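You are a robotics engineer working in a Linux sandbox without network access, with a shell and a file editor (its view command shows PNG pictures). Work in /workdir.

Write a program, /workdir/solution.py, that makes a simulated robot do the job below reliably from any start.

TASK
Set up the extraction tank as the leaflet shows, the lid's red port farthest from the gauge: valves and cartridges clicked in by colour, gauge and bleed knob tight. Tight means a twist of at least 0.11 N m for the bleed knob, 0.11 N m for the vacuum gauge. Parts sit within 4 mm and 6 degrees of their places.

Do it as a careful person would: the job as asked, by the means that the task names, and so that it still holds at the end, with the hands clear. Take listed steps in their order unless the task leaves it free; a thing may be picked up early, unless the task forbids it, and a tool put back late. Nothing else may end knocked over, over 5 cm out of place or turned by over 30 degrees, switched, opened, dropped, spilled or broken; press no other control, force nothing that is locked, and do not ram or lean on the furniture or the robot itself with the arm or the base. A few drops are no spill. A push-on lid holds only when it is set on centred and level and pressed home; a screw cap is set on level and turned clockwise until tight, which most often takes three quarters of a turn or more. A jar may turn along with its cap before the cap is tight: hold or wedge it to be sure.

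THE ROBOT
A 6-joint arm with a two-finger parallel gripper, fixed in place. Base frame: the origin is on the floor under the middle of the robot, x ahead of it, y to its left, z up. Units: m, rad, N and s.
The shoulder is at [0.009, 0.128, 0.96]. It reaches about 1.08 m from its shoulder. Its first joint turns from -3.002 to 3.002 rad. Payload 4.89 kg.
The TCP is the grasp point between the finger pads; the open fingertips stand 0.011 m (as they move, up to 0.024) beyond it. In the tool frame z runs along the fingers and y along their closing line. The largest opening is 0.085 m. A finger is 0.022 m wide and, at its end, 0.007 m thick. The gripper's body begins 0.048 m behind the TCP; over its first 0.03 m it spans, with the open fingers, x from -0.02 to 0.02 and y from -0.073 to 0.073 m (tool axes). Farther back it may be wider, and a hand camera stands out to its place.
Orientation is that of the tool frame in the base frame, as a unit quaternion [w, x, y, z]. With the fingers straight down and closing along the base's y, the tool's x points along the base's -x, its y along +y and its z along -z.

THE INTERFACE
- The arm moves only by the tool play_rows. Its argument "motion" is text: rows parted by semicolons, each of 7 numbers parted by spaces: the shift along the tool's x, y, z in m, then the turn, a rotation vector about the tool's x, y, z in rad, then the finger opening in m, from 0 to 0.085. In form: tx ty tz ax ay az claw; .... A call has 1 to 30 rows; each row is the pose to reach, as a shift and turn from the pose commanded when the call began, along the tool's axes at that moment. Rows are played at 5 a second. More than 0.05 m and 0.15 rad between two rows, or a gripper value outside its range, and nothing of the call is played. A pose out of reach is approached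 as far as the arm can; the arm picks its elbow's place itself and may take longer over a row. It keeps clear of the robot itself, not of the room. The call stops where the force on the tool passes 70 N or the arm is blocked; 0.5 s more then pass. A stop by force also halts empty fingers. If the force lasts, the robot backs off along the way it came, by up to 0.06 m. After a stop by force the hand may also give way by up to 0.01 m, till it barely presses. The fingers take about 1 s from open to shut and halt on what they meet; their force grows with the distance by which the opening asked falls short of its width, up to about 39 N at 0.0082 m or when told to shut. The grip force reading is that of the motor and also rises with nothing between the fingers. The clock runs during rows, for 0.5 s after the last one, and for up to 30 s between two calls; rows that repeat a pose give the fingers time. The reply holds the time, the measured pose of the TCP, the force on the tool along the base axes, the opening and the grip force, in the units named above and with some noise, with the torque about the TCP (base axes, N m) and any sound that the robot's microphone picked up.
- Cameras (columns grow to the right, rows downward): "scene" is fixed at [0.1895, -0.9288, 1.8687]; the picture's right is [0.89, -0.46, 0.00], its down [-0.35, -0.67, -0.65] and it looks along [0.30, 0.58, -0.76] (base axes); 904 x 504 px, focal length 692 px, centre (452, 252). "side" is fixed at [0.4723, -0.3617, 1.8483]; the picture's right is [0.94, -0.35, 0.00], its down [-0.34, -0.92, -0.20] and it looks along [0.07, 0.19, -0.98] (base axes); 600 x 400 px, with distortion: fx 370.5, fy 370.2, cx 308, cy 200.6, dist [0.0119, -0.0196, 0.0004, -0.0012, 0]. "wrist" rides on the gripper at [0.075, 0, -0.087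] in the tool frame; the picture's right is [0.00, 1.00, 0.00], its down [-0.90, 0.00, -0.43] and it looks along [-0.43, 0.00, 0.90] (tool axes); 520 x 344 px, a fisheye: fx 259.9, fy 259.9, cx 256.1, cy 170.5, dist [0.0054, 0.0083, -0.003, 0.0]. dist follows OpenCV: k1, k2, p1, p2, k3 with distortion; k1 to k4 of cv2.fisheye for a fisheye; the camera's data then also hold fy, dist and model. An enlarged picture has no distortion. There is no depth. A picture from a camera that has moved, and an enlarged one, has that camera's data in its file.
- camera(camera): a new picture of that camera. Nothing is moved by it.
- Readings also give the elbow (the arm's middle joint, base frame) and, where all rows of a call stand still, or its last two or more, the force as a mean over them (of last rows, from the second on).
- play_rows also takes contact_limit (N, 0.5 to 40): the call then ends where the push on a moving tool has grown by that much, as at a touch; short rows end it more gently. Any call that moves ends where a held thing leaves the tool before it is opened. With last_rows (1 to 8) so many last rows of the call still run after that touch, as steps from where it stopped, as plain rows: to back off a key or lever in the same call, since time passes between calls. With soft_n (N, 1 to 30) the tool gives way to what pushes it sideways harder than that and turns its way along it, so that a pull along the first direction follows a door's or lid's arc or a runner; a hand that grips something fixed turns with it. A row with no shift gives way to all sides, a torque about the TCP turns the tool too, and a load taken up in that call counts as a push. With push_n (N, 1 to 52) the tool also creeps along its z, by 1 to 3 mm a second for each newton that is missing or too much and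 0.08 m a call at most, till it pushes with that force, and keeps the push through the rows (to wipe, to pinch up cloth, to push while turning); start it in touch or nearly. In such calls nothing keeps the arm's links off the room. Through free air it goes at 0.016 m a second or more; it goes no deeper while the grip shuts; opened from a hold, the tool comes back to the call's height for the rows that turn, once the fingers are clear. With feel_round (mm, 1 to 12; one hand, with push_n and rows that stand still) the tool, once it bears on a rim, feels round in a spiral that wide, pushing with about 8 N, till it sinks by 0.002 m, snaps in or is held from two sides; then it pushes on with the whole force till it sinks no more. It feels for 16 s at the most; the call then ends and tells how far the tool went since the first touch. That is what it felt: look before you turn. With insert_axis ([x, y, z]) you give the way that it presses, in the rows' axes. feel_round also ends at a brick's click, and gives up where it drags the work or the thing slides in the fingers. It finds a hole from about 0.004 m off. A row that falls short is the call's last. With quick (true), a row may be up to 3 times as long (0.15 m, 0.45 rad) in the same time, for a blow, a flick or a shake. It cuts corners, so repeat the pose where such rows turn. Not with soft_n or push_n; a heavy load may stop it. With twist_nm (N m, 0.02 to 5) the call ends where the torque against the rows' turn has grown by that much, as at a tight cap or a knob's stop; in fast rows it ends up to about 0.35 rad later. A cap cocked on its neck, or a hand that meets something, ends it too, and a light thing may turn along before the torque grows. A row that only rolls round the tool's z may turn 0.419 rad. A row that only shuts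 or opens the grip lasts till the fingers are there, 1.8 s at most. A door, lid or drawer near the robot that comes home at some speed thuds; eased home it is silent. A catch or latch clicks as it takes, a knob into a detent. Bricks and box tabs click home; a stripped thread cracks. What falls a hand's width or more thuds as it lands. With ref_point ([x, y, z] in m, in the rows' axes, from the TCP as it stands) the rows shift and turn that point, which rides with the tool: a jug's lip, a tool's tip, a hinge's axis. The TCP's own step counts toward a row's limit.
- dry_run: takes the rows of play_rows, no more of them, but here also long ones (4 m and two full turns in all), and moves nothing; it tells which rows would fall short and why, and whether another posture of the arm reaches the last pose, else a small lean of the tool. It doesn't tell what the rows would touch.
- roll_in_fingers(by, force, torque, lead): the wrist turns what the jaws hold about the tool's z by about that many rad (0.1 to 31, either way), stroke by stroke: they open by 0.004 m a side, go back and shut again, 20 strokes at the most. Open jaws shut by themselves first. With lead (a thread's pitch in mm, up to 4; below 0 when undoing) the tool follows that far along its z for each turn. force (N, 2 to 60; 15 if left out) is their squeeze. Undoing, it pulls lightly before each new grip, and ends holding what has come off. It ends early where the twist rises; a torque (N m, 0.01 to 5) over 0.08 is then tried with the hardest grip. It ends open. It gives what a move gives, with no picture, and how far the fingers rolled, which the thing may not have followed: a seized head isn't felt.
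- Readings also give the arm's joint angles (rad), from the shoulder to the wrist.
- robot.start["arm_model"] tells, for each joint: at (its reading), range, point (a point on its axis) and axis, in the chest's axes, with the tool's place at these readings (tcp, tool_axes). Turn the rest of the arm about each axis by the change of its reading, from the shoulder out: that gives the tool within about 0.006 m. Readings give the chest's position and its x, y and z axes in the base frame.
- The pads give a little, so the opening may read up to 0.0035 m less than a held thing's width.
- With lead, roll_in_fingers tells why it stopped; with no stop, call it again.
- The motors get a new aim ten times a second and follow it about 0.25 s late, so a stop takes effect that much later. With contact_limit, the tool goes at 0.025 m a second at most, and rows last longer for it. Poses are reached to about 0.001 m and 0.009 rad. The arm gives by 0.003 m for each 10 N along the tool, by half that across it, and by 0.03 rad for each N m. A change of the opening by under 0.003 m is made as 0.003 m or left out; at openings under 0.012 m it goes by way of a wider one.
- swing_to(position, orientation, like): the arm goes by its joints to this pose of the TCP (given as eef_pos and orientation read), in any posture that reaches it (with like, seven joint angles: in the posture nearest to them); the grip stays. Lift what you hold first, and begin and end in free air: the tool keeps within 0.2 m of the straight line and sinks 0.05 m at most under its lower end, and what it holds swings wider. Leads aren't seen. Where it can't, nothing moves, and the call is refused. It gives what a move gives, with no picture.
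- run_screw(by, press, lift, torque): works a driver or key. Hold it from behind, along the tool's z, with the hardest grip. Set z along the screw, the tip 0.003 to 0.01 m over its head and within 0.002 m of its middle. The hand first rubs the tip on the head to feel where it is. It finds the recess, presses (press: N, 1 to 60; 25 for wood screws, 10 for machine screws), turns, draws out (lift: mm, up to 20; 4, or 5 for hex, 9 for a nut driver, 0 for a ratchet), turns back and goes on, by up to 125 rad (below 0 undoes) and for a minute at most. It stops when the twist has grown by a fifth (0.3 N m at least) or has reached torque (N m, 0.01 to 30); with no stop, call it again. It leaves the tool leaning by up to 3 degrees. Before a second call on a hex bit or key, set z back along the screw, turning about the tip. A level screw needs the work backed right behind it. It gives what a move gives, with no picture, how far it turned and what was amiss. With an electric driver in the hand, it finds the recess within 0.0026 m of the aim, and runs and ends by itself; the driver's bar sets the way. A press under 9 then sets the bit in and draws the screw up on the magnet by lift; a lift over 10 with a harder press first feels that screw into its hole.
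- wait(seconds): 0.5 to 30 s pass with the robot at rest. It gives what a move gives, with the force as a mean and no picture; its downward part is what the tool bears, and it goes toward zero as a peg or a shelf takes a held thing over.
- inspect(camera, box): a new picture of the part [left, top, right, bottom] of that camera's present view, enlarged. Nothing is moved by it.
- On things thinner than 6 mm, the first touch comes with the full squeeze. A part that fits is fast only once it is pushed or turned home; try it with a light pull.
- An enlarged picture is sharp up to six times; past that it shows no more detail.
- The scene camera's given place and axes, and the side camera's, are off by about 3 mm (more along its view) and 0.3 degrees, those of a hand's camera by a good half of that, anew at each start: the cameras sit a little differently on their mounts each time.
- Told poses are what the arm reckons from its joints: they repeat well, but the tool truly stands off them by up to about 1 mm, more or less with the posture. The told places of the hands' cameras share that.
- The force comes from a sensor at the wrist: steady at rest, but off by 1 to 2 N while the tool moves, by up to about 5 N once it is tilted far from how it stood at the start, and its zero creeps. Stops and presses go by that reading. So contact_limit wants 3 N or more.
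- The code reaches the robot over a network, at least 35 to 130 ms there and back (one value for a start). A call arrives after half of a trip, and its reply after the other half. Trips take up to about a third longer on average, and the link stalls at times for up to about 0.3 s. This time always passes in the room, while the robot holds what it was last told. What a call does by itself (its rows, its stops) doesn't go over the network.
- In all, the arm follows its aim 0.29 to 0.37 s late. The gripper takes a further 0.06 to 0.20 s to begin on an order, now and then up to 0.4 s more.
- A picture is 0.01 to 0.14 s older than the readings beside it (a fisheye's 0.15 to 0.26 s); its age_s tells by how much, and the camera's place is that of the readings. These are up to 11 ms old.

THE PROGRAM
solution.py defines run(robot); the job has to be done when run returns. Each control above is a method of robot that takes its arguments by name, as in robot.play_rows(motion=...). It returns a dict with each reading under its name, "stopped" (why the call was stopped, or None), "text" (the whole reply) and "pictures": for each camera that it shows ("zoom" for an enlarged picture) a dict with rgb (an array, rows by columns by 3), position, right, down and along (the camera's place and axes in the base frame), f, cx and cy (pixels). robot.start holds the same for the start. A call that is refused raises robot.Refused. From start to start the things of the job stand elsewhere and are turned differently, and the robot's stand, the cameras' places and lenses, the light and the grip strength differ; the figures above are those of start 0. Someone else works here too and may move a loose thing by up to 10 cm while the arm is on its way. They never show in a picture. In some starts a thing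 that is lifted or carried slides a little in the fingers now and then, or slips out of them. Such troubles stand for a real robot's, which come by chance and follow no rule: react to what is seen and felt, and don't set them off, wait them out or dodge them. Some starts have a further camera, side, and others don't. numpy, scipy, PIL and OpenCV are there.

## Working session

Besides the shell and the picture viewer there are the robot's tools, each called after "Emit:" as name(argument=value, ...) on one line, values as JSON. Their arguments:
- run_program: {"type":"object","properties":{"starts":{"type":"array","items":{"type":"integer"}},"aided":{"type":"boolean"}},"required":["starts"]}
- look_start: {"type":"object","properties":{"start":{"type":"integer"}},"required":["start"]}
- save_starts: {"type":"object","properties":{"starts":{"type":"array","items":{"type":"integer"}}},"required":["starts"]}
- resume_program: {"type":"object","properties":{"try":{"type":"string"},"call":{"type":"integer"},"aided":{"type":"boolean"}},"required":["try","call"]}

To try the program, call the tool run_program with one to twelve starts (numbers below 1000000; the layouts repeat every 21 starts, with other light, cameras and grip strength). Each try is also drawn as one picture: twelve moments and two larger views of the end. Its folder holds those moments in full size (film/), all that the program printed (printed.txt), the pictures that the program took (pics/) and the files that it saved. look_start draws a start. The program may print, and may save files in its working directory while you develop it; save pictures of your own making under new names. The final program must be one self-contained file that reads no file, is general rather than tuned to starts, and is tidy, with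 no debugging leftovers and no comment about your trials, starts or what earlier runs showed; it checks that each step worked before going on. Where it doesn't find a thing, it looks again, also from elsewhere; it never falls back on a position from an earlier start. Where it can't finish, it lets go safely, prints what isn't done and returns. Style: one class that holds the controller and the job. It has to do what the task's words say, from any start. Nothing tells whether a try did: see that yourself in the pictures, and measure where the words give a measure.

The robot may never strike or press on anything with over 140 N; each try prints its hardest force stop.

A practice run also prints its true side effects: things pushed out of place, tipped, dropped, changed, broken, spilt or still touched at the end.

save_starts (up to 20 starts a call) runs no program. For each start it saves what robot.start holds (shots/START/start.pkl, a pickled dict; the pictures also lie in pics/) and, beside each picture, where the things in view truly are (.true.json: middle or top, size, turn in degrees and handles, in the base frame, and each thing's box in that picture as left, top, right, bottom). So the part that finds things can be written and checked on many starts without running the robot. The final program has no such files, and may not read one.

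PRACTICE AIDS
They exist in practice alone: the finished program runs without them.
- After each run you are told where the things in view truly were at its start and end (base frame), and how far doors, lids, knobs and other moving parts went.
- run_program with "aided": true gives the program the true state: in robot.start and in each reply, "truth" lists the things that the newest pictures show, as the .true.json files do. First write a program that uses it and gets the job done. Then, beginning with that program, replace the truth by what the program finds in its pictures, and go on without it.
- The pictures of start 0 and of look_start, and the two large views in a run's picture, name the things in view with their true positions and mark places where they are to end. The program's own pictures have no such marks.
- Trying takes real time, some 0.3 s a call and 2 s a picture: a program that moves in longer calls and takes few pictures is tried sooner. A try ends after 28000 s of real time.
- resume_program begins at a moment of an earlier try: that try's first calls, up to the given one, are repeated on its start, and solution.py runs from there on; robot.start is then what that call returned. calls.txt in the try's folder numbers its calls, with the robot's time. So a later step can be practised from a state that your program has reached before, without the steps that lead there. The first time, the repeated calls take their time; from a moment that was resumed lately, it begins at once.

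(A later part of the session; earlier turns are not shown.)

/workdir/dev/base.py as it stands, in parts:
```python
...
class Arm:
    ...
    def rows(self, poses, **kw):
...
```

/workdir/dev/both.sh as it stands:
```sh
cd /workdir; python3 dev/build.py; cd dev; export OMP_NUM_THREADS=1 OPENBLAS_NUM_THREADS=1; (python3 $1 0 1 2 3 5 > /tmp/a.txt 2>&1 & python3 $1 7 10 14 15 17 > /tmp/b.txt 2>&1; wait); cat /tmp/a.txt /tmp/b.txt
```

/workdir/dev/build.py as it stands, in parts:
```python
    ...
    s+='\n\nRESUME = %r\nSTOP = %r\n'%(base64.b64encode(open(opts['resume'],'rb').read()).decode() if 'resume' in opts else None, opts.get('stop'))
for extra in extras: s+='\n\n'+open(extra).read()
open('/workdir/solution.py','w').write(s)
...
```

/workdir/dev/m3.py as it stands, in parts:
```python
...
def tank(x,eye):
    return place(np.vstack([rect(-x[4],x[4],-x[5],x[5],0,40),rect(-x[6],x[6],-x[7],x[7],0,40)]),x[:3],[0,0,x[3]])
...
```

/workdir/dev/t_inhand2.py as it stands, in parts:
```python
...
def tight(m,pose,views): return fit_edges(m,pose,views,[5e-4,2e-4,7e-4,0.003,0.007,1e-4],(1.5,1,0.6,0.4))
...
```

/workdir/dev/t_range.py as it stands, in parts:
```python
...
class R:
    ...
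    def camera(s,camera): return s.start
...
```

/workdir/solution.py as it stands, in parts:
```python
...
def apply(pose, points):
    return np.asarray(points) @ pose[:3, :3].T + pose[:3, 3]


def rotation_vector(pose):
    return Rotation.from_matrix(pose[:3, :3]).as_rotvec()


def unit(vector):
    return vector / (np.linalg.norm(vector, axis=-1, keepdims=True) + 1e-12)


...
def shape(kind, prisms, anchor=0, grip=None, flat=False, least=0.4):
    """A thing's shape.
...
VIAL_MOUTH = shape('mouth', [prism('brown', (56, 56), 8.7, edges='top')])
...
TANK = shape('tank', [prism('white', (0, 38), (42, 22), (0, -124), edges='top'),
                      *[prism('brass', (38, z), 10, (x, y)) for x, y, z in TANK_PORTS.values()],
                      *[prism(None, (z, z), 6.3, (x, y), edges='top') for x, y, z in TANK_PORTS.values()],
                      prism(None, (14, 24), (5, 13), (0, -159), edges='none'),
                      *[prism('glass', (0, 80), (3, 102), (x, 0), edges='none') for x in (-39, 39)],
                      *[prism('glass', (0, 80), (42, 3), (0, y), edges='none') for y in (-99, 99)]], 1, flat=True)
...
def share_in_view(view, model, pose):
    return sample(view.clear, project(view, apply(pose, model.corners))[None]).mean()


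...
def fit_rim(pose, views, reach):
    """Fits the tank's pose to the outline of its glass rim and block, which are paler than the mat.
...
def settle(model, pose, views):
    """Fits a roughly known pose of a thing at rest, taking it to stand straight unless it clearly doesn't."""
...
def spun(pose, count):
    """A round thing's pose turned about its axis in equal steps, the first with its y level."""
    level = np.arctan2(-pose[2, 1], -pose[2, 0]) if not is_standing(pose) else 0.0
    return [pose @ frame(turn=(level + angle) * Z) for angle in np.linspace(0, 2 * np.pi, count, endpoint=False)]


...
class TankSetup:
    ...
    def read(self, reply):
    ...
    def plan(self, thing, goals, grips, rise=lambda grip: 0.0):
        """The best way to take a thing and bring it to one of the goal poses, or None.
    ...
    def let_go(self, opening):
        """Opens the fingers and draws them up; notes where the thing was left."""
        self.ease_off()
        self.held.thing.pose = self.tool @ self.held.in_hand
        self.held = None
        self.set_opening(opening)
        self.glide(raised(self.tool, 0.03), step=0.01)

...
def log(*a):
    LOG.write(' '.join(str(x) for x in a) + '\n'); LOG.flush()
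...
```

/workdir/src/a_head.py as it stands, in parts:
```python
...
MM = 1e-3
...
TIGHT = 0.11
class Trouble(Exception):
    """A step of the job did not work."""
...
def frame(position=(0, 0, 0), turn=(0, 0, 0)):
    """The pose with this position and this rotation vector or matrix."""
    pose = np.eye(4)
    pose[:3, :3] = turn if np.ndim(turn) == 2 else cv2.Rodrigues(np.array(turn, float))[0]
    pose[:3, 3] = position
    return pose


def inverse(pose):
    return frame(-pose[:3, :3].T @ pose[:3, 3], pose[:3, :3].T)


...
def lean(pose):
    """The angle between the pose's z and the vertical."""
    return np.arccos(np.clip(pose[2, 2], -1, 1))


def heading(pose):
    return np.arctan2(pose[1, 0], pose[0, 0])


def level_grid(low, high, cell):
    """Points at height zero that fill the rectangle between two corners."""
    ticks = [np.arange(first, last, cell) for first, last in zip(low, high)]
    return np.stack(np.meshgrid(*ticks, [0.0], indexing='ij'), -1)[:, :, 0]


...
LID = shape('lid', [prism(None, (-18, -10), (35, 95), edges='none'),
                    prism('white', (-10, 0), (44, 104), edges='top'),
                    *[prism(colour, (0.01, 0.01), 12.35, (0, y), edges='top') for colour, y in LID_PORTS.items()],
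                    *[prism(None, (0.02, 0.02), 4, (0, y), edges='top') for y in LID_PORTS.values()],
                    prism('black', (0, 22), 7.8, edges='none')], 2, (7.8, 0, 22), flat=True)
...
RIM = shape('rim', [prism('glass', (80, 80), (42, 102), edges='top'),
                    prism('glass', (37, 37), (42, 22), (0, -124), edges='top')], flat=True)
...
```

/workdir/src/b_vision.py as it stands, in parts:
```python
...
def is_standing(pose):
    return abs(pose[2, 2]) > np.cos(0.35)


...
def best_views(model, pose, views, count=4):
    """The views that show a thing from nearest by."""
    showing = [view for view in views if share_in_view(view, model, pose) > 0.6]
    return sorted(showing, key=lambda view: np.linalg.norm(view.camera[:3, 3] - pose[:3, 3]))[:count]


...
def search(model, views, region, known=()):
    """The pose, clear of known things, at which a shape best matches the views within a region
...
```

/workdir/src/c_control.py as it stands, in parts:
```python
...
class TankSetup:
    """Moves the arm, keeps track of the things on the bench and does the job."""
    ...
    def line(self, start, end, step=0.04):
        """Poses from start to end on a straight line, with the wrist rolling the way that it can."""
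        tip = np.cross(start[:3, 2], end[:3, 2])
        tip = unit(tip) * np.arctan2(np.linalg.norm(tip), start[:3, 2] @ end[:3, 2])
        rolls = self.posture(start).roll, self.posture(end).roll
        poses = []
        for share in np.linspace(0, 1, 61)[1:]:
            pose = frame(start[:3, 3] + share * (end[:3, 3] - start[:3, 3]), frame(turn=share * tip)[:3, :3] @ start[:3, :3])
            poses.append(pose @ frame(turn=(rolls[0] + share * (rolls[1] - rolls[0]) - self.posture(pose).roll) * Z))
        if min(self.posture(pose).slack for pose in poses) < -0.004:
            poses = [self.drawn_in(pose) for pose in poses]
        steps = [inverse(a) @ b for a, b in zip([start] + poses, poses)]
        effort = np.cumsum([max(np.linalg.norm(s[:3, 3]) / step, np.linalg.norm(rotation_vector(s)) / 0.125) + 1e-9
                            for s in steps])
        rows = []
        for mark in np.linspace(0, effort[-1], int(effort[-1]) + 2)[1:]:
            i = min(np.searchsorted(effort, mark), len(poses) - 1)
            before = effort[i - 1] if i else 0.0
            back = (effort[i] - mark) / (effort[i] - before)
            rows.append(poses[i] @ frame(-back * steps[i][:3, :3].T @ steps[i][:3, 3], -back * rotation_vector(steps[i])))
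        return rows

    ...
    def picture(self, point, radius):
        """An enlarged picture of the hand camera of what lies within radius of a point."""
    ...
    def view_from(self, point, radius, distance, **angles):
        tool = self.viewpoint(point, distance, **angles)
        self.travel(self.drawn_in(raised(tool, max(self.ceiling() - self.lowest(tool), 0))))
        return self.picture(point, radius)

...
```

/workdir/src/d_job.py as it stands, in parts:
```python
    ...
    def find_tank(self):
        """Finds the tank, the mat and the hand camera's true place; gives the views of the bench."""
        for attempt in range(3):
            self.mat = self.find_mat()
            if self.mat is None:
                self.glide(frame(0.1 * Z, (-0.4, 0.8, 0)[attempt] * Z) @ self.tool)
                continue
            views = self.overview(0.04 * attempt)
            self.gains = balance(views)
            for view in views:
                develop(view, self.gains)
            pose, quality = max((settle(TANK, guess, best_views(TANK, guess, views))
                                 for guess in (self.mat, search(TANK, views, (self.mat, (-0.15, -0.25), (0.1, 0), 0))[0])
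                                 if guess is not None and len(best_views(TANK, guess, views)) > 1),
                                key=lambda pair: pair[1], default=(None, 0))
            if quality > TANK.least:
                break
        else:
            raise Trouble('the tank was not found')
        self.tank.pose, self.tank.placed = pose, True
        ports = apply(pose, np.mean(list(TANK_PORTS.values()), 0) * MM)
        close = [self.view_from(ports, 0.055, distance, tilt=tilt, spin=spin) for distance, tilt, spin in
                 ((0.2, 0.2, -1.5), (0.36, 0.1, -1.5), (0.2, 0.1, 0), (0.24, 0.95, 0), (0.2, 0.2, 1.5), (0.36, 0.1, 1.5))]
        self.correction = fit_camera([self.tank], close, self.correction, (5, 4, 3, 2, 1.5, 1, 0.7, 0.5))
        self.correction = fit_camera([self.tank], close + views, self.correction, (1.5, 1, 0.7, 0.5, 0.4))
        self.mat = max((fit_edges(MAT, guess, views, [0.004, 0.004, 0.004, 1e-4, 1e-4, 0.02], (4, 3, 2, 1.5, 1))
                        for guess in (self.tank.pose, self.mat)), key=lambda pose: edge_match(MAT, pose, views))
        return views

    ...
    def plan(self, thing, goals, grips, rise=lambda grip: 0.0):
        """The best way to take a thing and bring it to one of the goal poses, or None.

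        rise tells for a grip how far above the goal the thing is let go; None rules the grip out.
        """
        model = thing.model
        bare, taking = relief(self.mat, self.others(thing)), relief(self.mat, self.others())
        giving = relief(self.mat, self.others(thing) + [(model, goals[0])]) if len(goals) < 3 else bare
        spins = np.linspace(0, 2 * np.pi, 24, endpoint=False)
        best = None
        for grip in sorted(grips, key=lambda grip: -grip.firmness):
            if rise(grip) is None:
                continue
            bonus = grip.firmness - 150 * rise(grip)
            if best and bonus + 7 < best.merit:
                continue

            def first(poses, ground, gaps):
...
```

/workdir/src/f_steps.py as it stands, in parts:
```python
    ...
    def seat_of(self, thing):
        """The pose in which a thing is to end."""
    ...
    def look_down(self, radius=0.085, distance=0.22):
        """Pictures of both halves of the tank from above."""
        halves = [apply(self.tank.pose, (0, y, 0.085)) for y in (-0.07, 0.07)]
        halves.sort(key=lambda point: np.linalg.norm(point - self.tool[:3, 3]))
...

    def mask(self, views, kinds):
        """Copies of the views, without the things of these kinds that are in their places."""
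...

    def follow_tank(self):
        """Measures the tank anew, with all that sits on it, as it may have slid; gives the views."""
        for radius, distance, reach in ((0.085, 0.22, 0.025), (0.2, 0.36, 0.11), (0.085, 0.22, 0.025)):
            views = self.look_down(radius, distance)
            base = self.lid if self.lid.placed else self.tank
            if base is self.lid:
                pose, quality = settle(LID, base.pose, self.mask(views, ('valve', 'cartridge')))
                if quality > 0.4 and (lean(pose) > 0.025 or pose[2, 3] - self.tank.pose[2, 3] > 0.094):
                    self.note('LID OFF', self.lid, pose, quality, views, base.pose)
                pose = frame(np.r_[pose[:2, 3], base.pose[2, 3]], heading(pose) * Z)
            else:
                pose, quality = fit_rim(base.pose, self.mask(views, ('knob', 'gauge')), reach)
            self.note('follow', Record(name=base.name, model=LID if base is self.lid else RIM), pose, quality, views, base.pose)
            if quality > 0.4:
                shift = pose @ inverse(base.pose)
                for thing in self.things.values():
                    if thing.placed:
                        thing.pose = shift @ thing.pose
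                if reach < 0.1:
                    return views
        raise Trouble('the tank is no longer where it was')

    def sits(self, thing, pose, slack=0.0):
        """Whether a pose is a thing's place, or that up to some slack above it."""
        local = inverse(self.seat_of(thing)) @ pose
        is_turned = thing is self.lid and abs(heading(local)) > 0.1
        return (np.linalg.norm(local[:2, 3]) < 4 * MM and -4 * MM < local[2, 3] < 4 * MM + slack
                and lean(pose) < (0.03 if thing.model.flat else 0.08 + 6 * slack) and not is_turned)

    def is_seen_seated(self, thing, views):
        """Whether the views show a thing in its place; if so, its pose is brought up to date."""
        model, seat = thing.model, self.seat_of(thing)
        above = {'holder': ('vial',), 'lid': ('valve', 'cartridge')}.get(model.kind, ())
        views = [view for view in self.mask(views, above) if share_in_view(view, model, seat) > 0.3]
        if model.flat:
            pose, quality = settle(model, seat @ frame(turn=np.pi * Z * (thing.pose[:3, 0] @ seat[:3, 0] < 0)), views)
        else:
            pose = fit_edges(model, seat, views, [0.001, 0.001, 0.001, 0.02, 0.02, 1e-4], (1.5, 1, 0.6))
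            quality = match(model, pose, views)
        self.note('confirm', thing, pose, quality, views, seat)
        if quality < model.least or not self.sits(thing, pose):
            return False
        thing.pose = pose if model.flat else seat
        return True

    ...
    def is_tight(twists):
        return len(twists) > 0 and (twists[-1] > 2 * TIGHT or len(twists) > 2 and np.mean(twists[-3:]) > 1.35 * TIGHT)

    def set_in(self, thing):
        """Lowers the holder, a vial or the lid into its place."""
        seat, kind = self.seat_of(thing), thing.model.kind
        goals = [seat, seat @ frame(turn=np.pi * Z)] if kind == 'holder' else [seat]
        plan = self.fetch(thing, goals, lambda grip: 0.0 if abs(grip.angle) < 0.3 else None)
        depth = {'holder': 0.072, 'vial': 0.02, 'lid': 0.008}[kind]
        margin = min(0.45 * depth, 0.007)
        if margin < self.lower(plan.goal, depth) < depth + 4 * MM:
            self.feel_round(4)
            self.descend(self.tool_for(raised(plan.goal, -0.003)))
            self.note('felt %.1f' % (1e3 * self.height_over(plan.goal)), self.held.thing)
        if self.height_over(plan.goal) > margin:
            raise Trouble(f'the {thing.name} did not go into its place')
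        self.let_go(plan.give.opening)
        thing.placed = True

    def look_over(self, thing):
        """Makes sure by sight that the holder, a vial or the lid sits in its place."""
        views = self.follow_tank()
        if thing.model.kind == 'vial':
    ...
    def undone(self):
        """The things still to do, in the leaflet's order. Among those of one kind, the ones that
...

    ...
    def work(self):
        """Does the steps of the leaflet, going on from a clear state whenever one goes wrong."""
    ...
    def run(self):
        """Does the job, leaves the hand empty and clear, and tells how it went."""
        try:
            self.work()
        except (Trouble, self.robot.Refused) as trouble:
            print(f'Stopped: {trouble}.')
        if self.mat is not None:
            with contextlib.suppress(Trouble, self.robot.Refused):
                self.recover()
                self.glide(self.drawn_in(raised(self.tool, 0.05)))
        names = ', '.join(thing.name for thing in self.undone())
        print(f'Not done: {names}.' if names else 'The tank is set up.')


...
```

```bash
cd /workdir && cp -r src /tmp/src_028 && python3 - <<'EOF'
import re
def sub(path, old, new):
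    s=open(path).read(); assert s.count(old)==1, (path, old, s.count(old)); open(path,'w').write(s.replace(old,new))
f='src/f_steps.py'
s=open(f).read()
a=s.index('    def follow_tank(self):'); b=s.index('    def sits(self')
s=s[:a]+'''    def tank_shift(self, views, reach):
        """How the views show the tank to have slid, and how surely. Once the lid sits on it, that
        tells best; while the lid lies askew on it, there is nothing to go by."""
        lid, seat = self.lid.pose, self.seat_of(self.lid)
        if self.lid.placed:
            pose, quality = settle(LID, lid, self.mask(views, ('valve', 'cartridge')))
            self.note('follow', self.lid, pose, quality, views, lid)
            is_askew = lean(pose) > 0.03 or pose[2, 3] > seat[2, 3] + 4 * MM
            return frame() if is_askew else footprint(pose) @ inverse(footprint(lid)), quality
        if lid is not None and np.linalg.norm(lid[:3, 3] - seat[:3, 3]) < 0.04:
            return frame(), 1.0
        pose, quality = fit_rim(self.tank.pose, self.mask(views, ('knob', 'gauge')), reach)
        self.note('follow', Record(name='tank', model=RIM), pose, quality, views, self.tank.pose)
        return pose @ inverse(self.tank.pose), quality

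    def follow_tank(self):
        """Measures the tank anew, with all that sits on it, as it may have slid; gives the views."""
        for radius, distance, reach in ((0.085, 0.22, 0.025), (0.2, 0.36, 0.11), (0.085, 0.22, 0.025)):
            views = self.look_down(radius, distance)
            shift, quality = self.tank_shift(views, reach)
            if quality > 0.4:
                for thing in self.things.values():
                    if thing.placed:
                        thing.pose = shift @ thing.pose
                if reach < 0.1:
                    return views
        raise Trouble('the tank is no longer where it was')

'''+s[b:]
open(f,'w').write(s)
sub(f,'''        self.let_go(plan.give.opening)
        thing.placed = True

    def look_over''','''        self.let_go(plan.give.opening)
        thing.placed = True
        if thing is self.lid:
            thing.pose = seat

    def look_over''')
sub(f,"        return len(twists) > 0 and (twists[-1] > 2 * TIGHT or len(twists) > 2 and np.mean(twists[-3:]) > 1.35 * TIGHT)",
"        \"\"\"Whether the last twists that the wrist felt are safely above what counts as tight.\"\"\"\n        return len(twists) > 0 and (twists[-1] > 2 * TIGHT or len(twists) > 2 and np.mean(twists[-3:]) > 1.5 * TIGHT)")
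sub(f,'''share_in_view(view, model, seat) > 0.3]
''','''share_in_view(view, model, seat) > 0.3]
        if not views:
            return False
''')
sub(f,'''        try:
            self.work()
        except (Trouble, self.robot.Refused) as trouble:
            print(f'Stopped: {trouble}.')''','''        try:
            self.work()
        except Exception as error:
            print(f'Stopped: {error}.')
            self.note('STOPPED ' + __import__('traceback').format_exc())''')
sub('src/a_head.py','''def level_grid(''','''def footprint(pose):
    """The level pose on the floor right under a pose."""
    return frame(pose[:3, 3] * (1, 1, 0), heading(pose) * Z)


def level_grid(''')
s=open('dev/build.py').read()
s=s.replace("for extra in extras:","else:\n    s=''.join(l for l in s.splitlines(True) if not l.lstrip().startswith(('self.note(','log(')))\nfor extra in extras:")
open('dev/build.py','w').write(s)
EOF
cat dev/build.py; python3 dev/build.py && grep -n "note(\|log(" solution.py; awk 'length>120{print FILENAME":"FNR": "length}' solution.py; python3 -m pyflakes solution.py 2>&1 | head
```

```text
"""build.py [extra.py ...] [resume=runs/X/cpNNNN.state] [stop=name]"""
import sys,glob,base64
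s=''.join(open(f).read() for f in sorted(glob.glob('/workdir/src/*.py')))
opts=dict(a.split('=',1) for a in sys.argv[1:] if '=' in a)
extras=[a for a in sys.argv[1:] if '=' not in a]
if extras:
    s+='\n\nRESUME = %r\nSTOP = %r\n'%(base64.b64encode(open(opts['resume'],'rb').read()).decode() if 'resume' in opts else None, opts.get('stop'))
else:
    s=''.join(l for l in s.splitlines(True) if not l.lstrip().startswith(('self.note(','log(')))
for extra in extras: s+='\n\n'+open(extra).read()
open('/workdir/solution.py','w').write(s)
compile(s,'solution.py','exec')
solution.py:301: 123
solution.py:651: 121
solution.py:959: 125
solution.py:971: 122
solution.py:1119: 121
solution.py:1129: 122
solution.py:1242: 127
solution.py:1244: 125
solution.py:1502: 121
python3.13: No module named pyflakes
```

```bash
cd /workdir && for n in 301 651 959 971 1119 1129 1242 1244 1502; do sed -n "${n}p" solution.py; done; python3 - <<'EOF'
import ast,collections
s=open('/workdir/solution.py').read(); t=ast.parse(s)
names=collections.Counter()
for n in ast.walk(t):
    if isinstance(n,ast.Name) and isinstance(n.ctx,ast.Load): names[n.id]+=1
    if isinstance(n,ast.Attribute) and isinstance(n.ctx,ast.Load): names[n.attr]+=1
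for n in ast.walk(t):
    if isinstance(n,(ast.FunctionDef,ast.ClassDef)) and not names[n.name]: print('unused def',n.name)
    if isinstance(n,ast.Attribute) and isinstance(n.ctx,ast.Store) and not names[n.attr]: print('unused attr',n.attr,n.lineno)
    if isinstance(n,ast.Call) and getattr(n.func,'id','')=='Record':
        for k in n.keywords:
            if k.arg and not names[k.arg]: print('unused field',k.arg,n.lineno)
    if isinstance(n,ast.FunctionDef):
        st={x.id for x in ast.walk(n) if isinstance(x,ast.Name) and isinstance(x.ctx,ast.Store)}|{a.arg for a in n.args.args}
        ld={x.id for x in ast.walk(n) if isinstance(x,ast.Name) and isinstance(x.ctx,ast.Load)}
        if st-ld-{'_','self'}: print('unused local',n.name,st-ld-{'_','self'})
for n in t.body:
    if isinstance(n,ast.Assign):
        for x in ast.walk(n.targets[0]):
            if isinstance(x,ast.Name) and not names[x.id]: print('unused const',x.id)
EOF
grep -n "view.tool\|\.tool = " solution.py; grep -n -i "start\b" solution.py | grep -v "robot.start\|start,\|start\[\|(start\| start =\| start @" 
```

```text
                  centre=np.array([picture['cx'], picture['cy']]) - 0.5, clear=np.ones(picture['rgb'].shape[:2], np.uint8))
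        facing = [view for view in views if unit(apply(inverse(trial), view.camera[:3, 3]) - VIAL_MOUTH.middle)[2] > 0.4]
            pose = frame(start[:3, 3] + share * (end[:3, 3] - start[:3, 3]), frame(turn=share * tip)[:3, :3] @ start[:3, :3])
            rows.append(poses[i] @ frame(-back * steps[i][:3, :3].T @ steps[i][:3, 3], -back * rotation_vector(steps[i])))
                                 for guess in (self.mat, search(TANK, views, (self.mat, (-0.15, -0.25), (0.1, 0), 0))[0])
                 ((0.2, 0.2, -1.5), (0.36, 0.1, -1.5), (0.2, 0.1, 0), (0.24, 0.95, 0), (0.2, 0.2, 1.5), (0.36, 0.1, 1.5))]
                pairs = [([thing.pose @ frame(turn=spin * Z)], [end @ frame(turn=spin * Z) for end in ends]) for spin in spins]
                pairs = [(spun(thing.pose, 24), [pose for end in ends for pose in spun(end, 24 if is_standing(end) else 2)])]
        copies = [Record(**{**vars(view), 'inner': view.inner.copy(), 'unclaimed': view.clear.copy()}) for view in views]
unused def __init__
920:        self.tool = frame(reply['eef_pos'], Rotation.from_quat([x, y, z, w]).as_matrix())
1034:        view.tool = self.tool
205:        steps = np.linspace(0.08, 0.92, max(2, int(np.linalg.norm(end - start) / spacing)))[:, None]
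206:        lines.append(np.hstack([start + steps * (end - start), np.tile(unit(end - start), (len(steps), 1))]))
875:        """Takes the arm's measures and the hand camera's place from the start's data."""
953:        """Poses from start to end on a straight line, with the wrist rolling the way that it can."""
963:        steps = [inverse(a) @ b for a, b in zip([start] + poses, poses)]
1581:            self.play([start @ frame(share * 2 * swing * THREAD_LEAD * Z, share * 2 * swing * Z)
```

```bash
cd /workdir && grep -c "def tank_shift" src/f_steps.py && python3 - <<'EOF'
def sub(path, old, new):
    s=open(path).read()
    if s.count(old)!=1:
        print('SKIP', path, s.count(old), old[:60]); return
    open(path,'w').write(s.replace(old,new))
sub('src/b_vision.py',"""                  centre=np.array([picture['cx'], picture['cy']]) - 0.5, clear=np.ones(picture['rgb'].shape[:2], np.uint8))""",
"""                  centre=np.array([picture['cx'], picture['cy']]) - 0.5,
                  clear=np.ones(picture['rgb'].shape[:2], np.uint8))""")
sub('src/b_vision.py',"""        facing = [view for view in views if unit(apply(inverse(trial), view.camera[:3, 3]) - VIAL_MOUTH.middle)[2] > 0.4]""",
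"""        facing = [view for view in views
                  if unit(apply(inverse(trial), view.camera[:3, 3]) - VIAL_MOUTH.middle)[2] > 0.4]""")
sub('src/c_control.py',"""            pose = frame(start[:3, 3] + share * (end[:3, 3] - start[:3, 3]), frame(turn=share * tip)[:3, :3] @ start[:3, :3])""",
"""            position = start[:3, 3] + share * (end[:3, 3] - start[:3, 3])
            pose = frame(position, frame(turn=share * tip)[:3, :3] @ start[:3, :3])""")
sub('src/c_control.py',"""            back = (effort[i] - mark) / (effort[i] - before)
            rows.append(poses[i] @ frame(-back * steps[i][:3, :3].T @ steps[i][:3, 3], -back * rotation_vector(steps[i])))""",
"""            back, undone = (effort[i] - mark) / (effort[i] - before), inverse(steps[i])
            rows.append(poses[i] @ frame(back * undone[:3, 3], back * rotation_vector(undone)))""")
sub('src/d_job.py',"""            pose, quality = max((settle(TANK, guess, best_views(TANK, guess, views))
                                 for guess in (self.mat, search(TANK, views, (self.mat, (-0.15, -0.25), (0.1, 0), 0))[0])
""","""            guesses = self.mat, search(TANK, views, (self.mat, (-0.15, -0.25), (0.1, 0), 0))[0]
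            pose, quality = max((settle(TANK, guess, best_views(TANK, guess, views)) for guess in guesses
""")
sub('src/d_job.py',"""        close = [self.view_from(ports, 0.055, distance, tilt=tilt, spin=spin) for distance, tilt, spin in
                 ((0.2, 0.2, -1.5), (0.36, 0.1, -1.5), (0.2, 0.1, 0), (0.24, 0.95, 0), (0.2, 0.2, 1.5), (0.36, 0.1, 1.5))]""",
"""        ways = (0.2, 0.2, -1.5), (0.36, 0.1, -1.5), (0.2, 0.1, 0), (0.24, 0.95, 0), (0.2, 0.2, 1.5), (0.36, 0.1, 1.5)
        close = [self.view_from(ports, 0.055, distance, tilt=tilt, spin=spin) for distance, tilt, spin in ways]""")
sub('src/d_job.py',"""                pairs = [([thing.pose @ frame(turn=spin * Z)], [end @ frame(turn=spin * Z) for end in ends]) for spin in spins]""",
"""                pairs = [([thing.pose @ spin], [end @ spin for end in ends]) for spin in spun(frame(), 24)]""")
sub('src/d_job.py',"""        spins = np.linspace(0, 2 * np.pi, 24, endpoint=False)
        best = None""","""        best = None""")
sub('src/d_job.py',"""                pairs = [(spun(thing.pose, 24), [pose for end in ends for pose in spun(end, 24 if is_standing(end) else 2)])]""",
"""                pairs = [(spun(thing.pose, 24),
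                          [pose for end in ends for pose in spun(end, 24 if is_standing(end) else 2)])]""")
sub('src/f_steps.py',"""        copies = [Record(**{**vars(view), 'inner': view.inner.copy(), 'unclaimed': view.clear.copy()}) for view in views]""",
"""        copies = [Record(**{**vars(view), 'inner': view.inner.copy(), 'unclaimed': view.clear.copy()})
                  for view in views]""")
for f in ('src/c_control.py','src/d_job.py'):
    sub(f,"        view.tool = self.tool\n","")
s=open('dev/notes.py').read()
if '_picture' not in s:
    s+='''_picture = TankSetup.picture
def _new_picture(self, *a):
    view = _picture(self, *a); view.tool = self.tool
    return view
TankSetup.picture = _new_picture
'''
    open('dev/notes.py','w').write(s)
EOF
python3 dev/build.py; awk 'length>120{print FILENAME":"FNR": "length": "$0}' solution.py; grep -n "view.tool" solution.py; diff -r /tmp/src_028 src | grep -c '^[<>]'
```

```text
1
SKIP src/d_job.py 0         view.tool = self.tool

74
```

```bash
cd /workdir && diff -r /tmp/src_028 src | grep -v "^---" | cut -c1-170 | head -150; python3 dev/build.py dev/notes.py && timeout 500 python3 dev/t_dry.py 1 1 holder 2>&1 | tail -5
```

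```text
diff -r /tmp/src_028/a_head.py src/a_head.py
78a79,83
> def footprint(pose):
>     """The level pose on the floor right under a pose."""
>     return frame(pose[:3, 3] * (1, 1, 0), heading(pose) * Z)
> 
> 
diff -r /tmp/src_028/b_vision.py src/b_vision.py
31c31,32
<                   centre=np.array([picture['cx'], picture['cy']]) - 0.5, clear=np.ones(picture['rgb'].shape[:2], np.uint8))
>                   centre=np.array([picture['cx'], picture['cy']]) - 0.5,
>                   clear=np.ones(picture['rgb'].shape[:2], np.uint8))
381c382,383
<         facing = [view for view in views if unit(apply(inverse(trial), view.camera[:3, 3]) - VIAL_MOUTH.middle)[2] > 0.4]
>         facing = [view for view in views
>                   if unit(apply(inverse(trial), view.camera[:3, 3]) - VIAL_MOUTH.middle)[2] > 0.4]
diff -r /tmp/src_028/c_control.py src/c_control.py
119c119,120
<             pose = frame(start[:3, 3] + share * (end[:3, 3] - start[:3, 3]), frame(turn=share * tip)[:3, :3] @ start[:3, :3])
>             position = start[:3, 3] + share * (end[:3, 3] - start[:3, 3])
>             pose = frame(position, frame(turn=share * tip)[:3, :3] @ start[:3, :3])
130,131c131,132
<             back = (effort[i] - mark) / (effort[i] - before)
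<             rows.append(poses[i] @ frame(-back * steps[i][:3, :3].T @ steps[i][:3, 3], -back * rotation_vector(steps[i])))
>             back, undone = (effort[i] - mark) / (effort[i] - before), inverse(steps[i])
>             rows.append(poses[i] @ frame(back * undone[:3, 3], back * rotation_vector(undone)))
194d194
<         view.tool = self.tool
diff -r /tmp/src_028/d_job.py src/d_job.py
29,30c29,30
<             pose, quality = max((settle(TANK, guess, best_views(TANK, guess, views))
<                                  for guess in (self.mat, search(TANK, views, (self.mat, (-0.15, -0.25), (0.1, 0), 0))[0])
>             guesses = self.mat, search(TANK, views, (self.mat, (-0.15, -0.25), (0.1, 0), 0))[0]
>             pose, quality = max((settle(TANK, guess, best_views(TANK, guess, views)) for guess in guesses
39,40c39,40
<         close = [self.view_from(ports, 0.055, distance, tilt=tilt, spin=spin) for distance, tilt, spin in
<                  ((0.2, 0.2, -1.5), (0.36, 0.1, -1.5), (0.2, 0.1, 0), (0.24, 0.95, 0), (0.2, 0.2, 1.5), (0.36, 0.1, 1.5))]
>         ways = (0.2, 0.2, -1.5), (0.36, 0.1, -1.5), (0.2, 0.1, 0), (0.24, 0.95, 0), (0.2, 0.2, 1.5), (0.36, 0.1, 1.5)
>         close = [self.view_from(ports, 0.055, distance, tilt=tilt, spin=spin) for distance, tilt, spin in ways]
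140d139
<         spins = np.linspace(0, 2 * np.pi, 24, endpoint=False)
155c154
<                 pairs = [([thing.pose @ frame(turn=spin * Z)], [end @ frame(turn=spin * Z) for end in ends]) for spin in spins]
>                 pairs = [([thing.pose @ spin], [end @ spin for end in ends]) for spin in spun(frame(), 24)]
157c156,157
<                 pairs = [(spun(thing.pose, 24), [pose for end in ends for pose in spun(end, 24 if is_standing(end) else 2)])]
>                 pairs = [(spun(thing.pose, 24),
>                           [pose for end in ends for pose in spun(end, 24 if is_standing(end) else 2)])]
diff -r /tmp/src_028/f_steps.py src/f_steps.py
23c23,24
<         copies = [Record(**{**vars(view), 'inner': view.inner.copy(), 'unclaimed': view.clear.copy()}) for view in views]
>         copies = [Record(**{**vars(view), 'inner': view.inner.copy(), 'unclaimed': view.clear.copy()})
>                   for view in views]
29a31,45
>     def tank_shift(self, views, reach):
>         """How the views show the tank to have slid, and how surely. Once the lid sits on it, that
>         tells best; while the lid lies askew on it, there is nothing to go by."""
>         lid, seat = self.lid.pose, self.seat_of(self.lid)
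>         if self.lid.placed:
>             pose, quality = settle(LID, lid, self.mask(views, ('valve', 'cartridge')))
>             self.note('follow', self.lid, pose, quality, views, lid)
>             is_askew = lean(pose) > 0.03 or pose[2, 3] > seat[2, 3] + 4 * MM
>             return frame() if is_askew else footprint(pose) @ inverse(footprint(lid)), quality
>         if lid is not None and np.linalg.norm(lid[:3, 3] - seat[:3, 3]) < 0.04:
>             return frame(), 1.0
>         pose, quality = fit_rim(self.tank.pose, self.mask(views, ('knob', 'gauge')), reach)
>         self.note('follow', Record(name='tank', model=RIM), pose, quality, views, self.tank.pose)
>         return pose @ inverse(self.tank.pose), quality
> 
34,42c50
<             base = self.lid if self.lid.placed else self.tank
<             if base is self.lid:
<                 pose, quality = settle(LID, base.pose, self.mask(views, ('valve', 'cartridge')))
<                 if quality > 0.4 and (lean(pose) > 0.025 or pose[2, 3] - self.tank.pose[2, 3] > 0.094):
<                     self.note('LID OFF', self.lid, pose, quality, views, base.pose)
<                 pose = frame(np.r_[pose[:2, 3], base.pose[2, 3]], heading(pose) * Z)
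<             else:
<                 pose, quality = fit_rim(base.pose, self.mask(views, ('knob', 'gauge')), reach)
<             self.note('follow', Record(name=base.name, model=LID if base is self.lid else RIM), pose, quality, views, base.pose)
>             shift, quality = self.tank_shift(views, reach)
44d51
<                 shift = pose @ inverse(base.pose)
63a71,72
>         if not views:
>             return False
155c164,165
<         return len(twists) > 0 and (twists[-1] > 2 * TIGHT or len(twists) > 2 and np.mean(twists[-3:]) > 1.35 * TIGHT)
>         """Whether the last twists that the wrist felt are safely above what counts as tight."""
>         return len(twists) > 0 and (twists[-1] > 2 * TIGHT or len(twists) > 2 and np.mean(twists[-3:]) > 1.5 * TIGHT)
171a182,183
>         if thing is self.lid:
>             thing.pose = seat
294,295c306,308
<         except (Trouble, self.robot.Refused) as trouble:
<             print(f'Stopped: {trouble}.')
>         except Exception as error:
>             print(f'Stopped: {error}.')
>             self.note('STOPPED ' + __import__('traceback').format_exc())
ok 1 time 1
```

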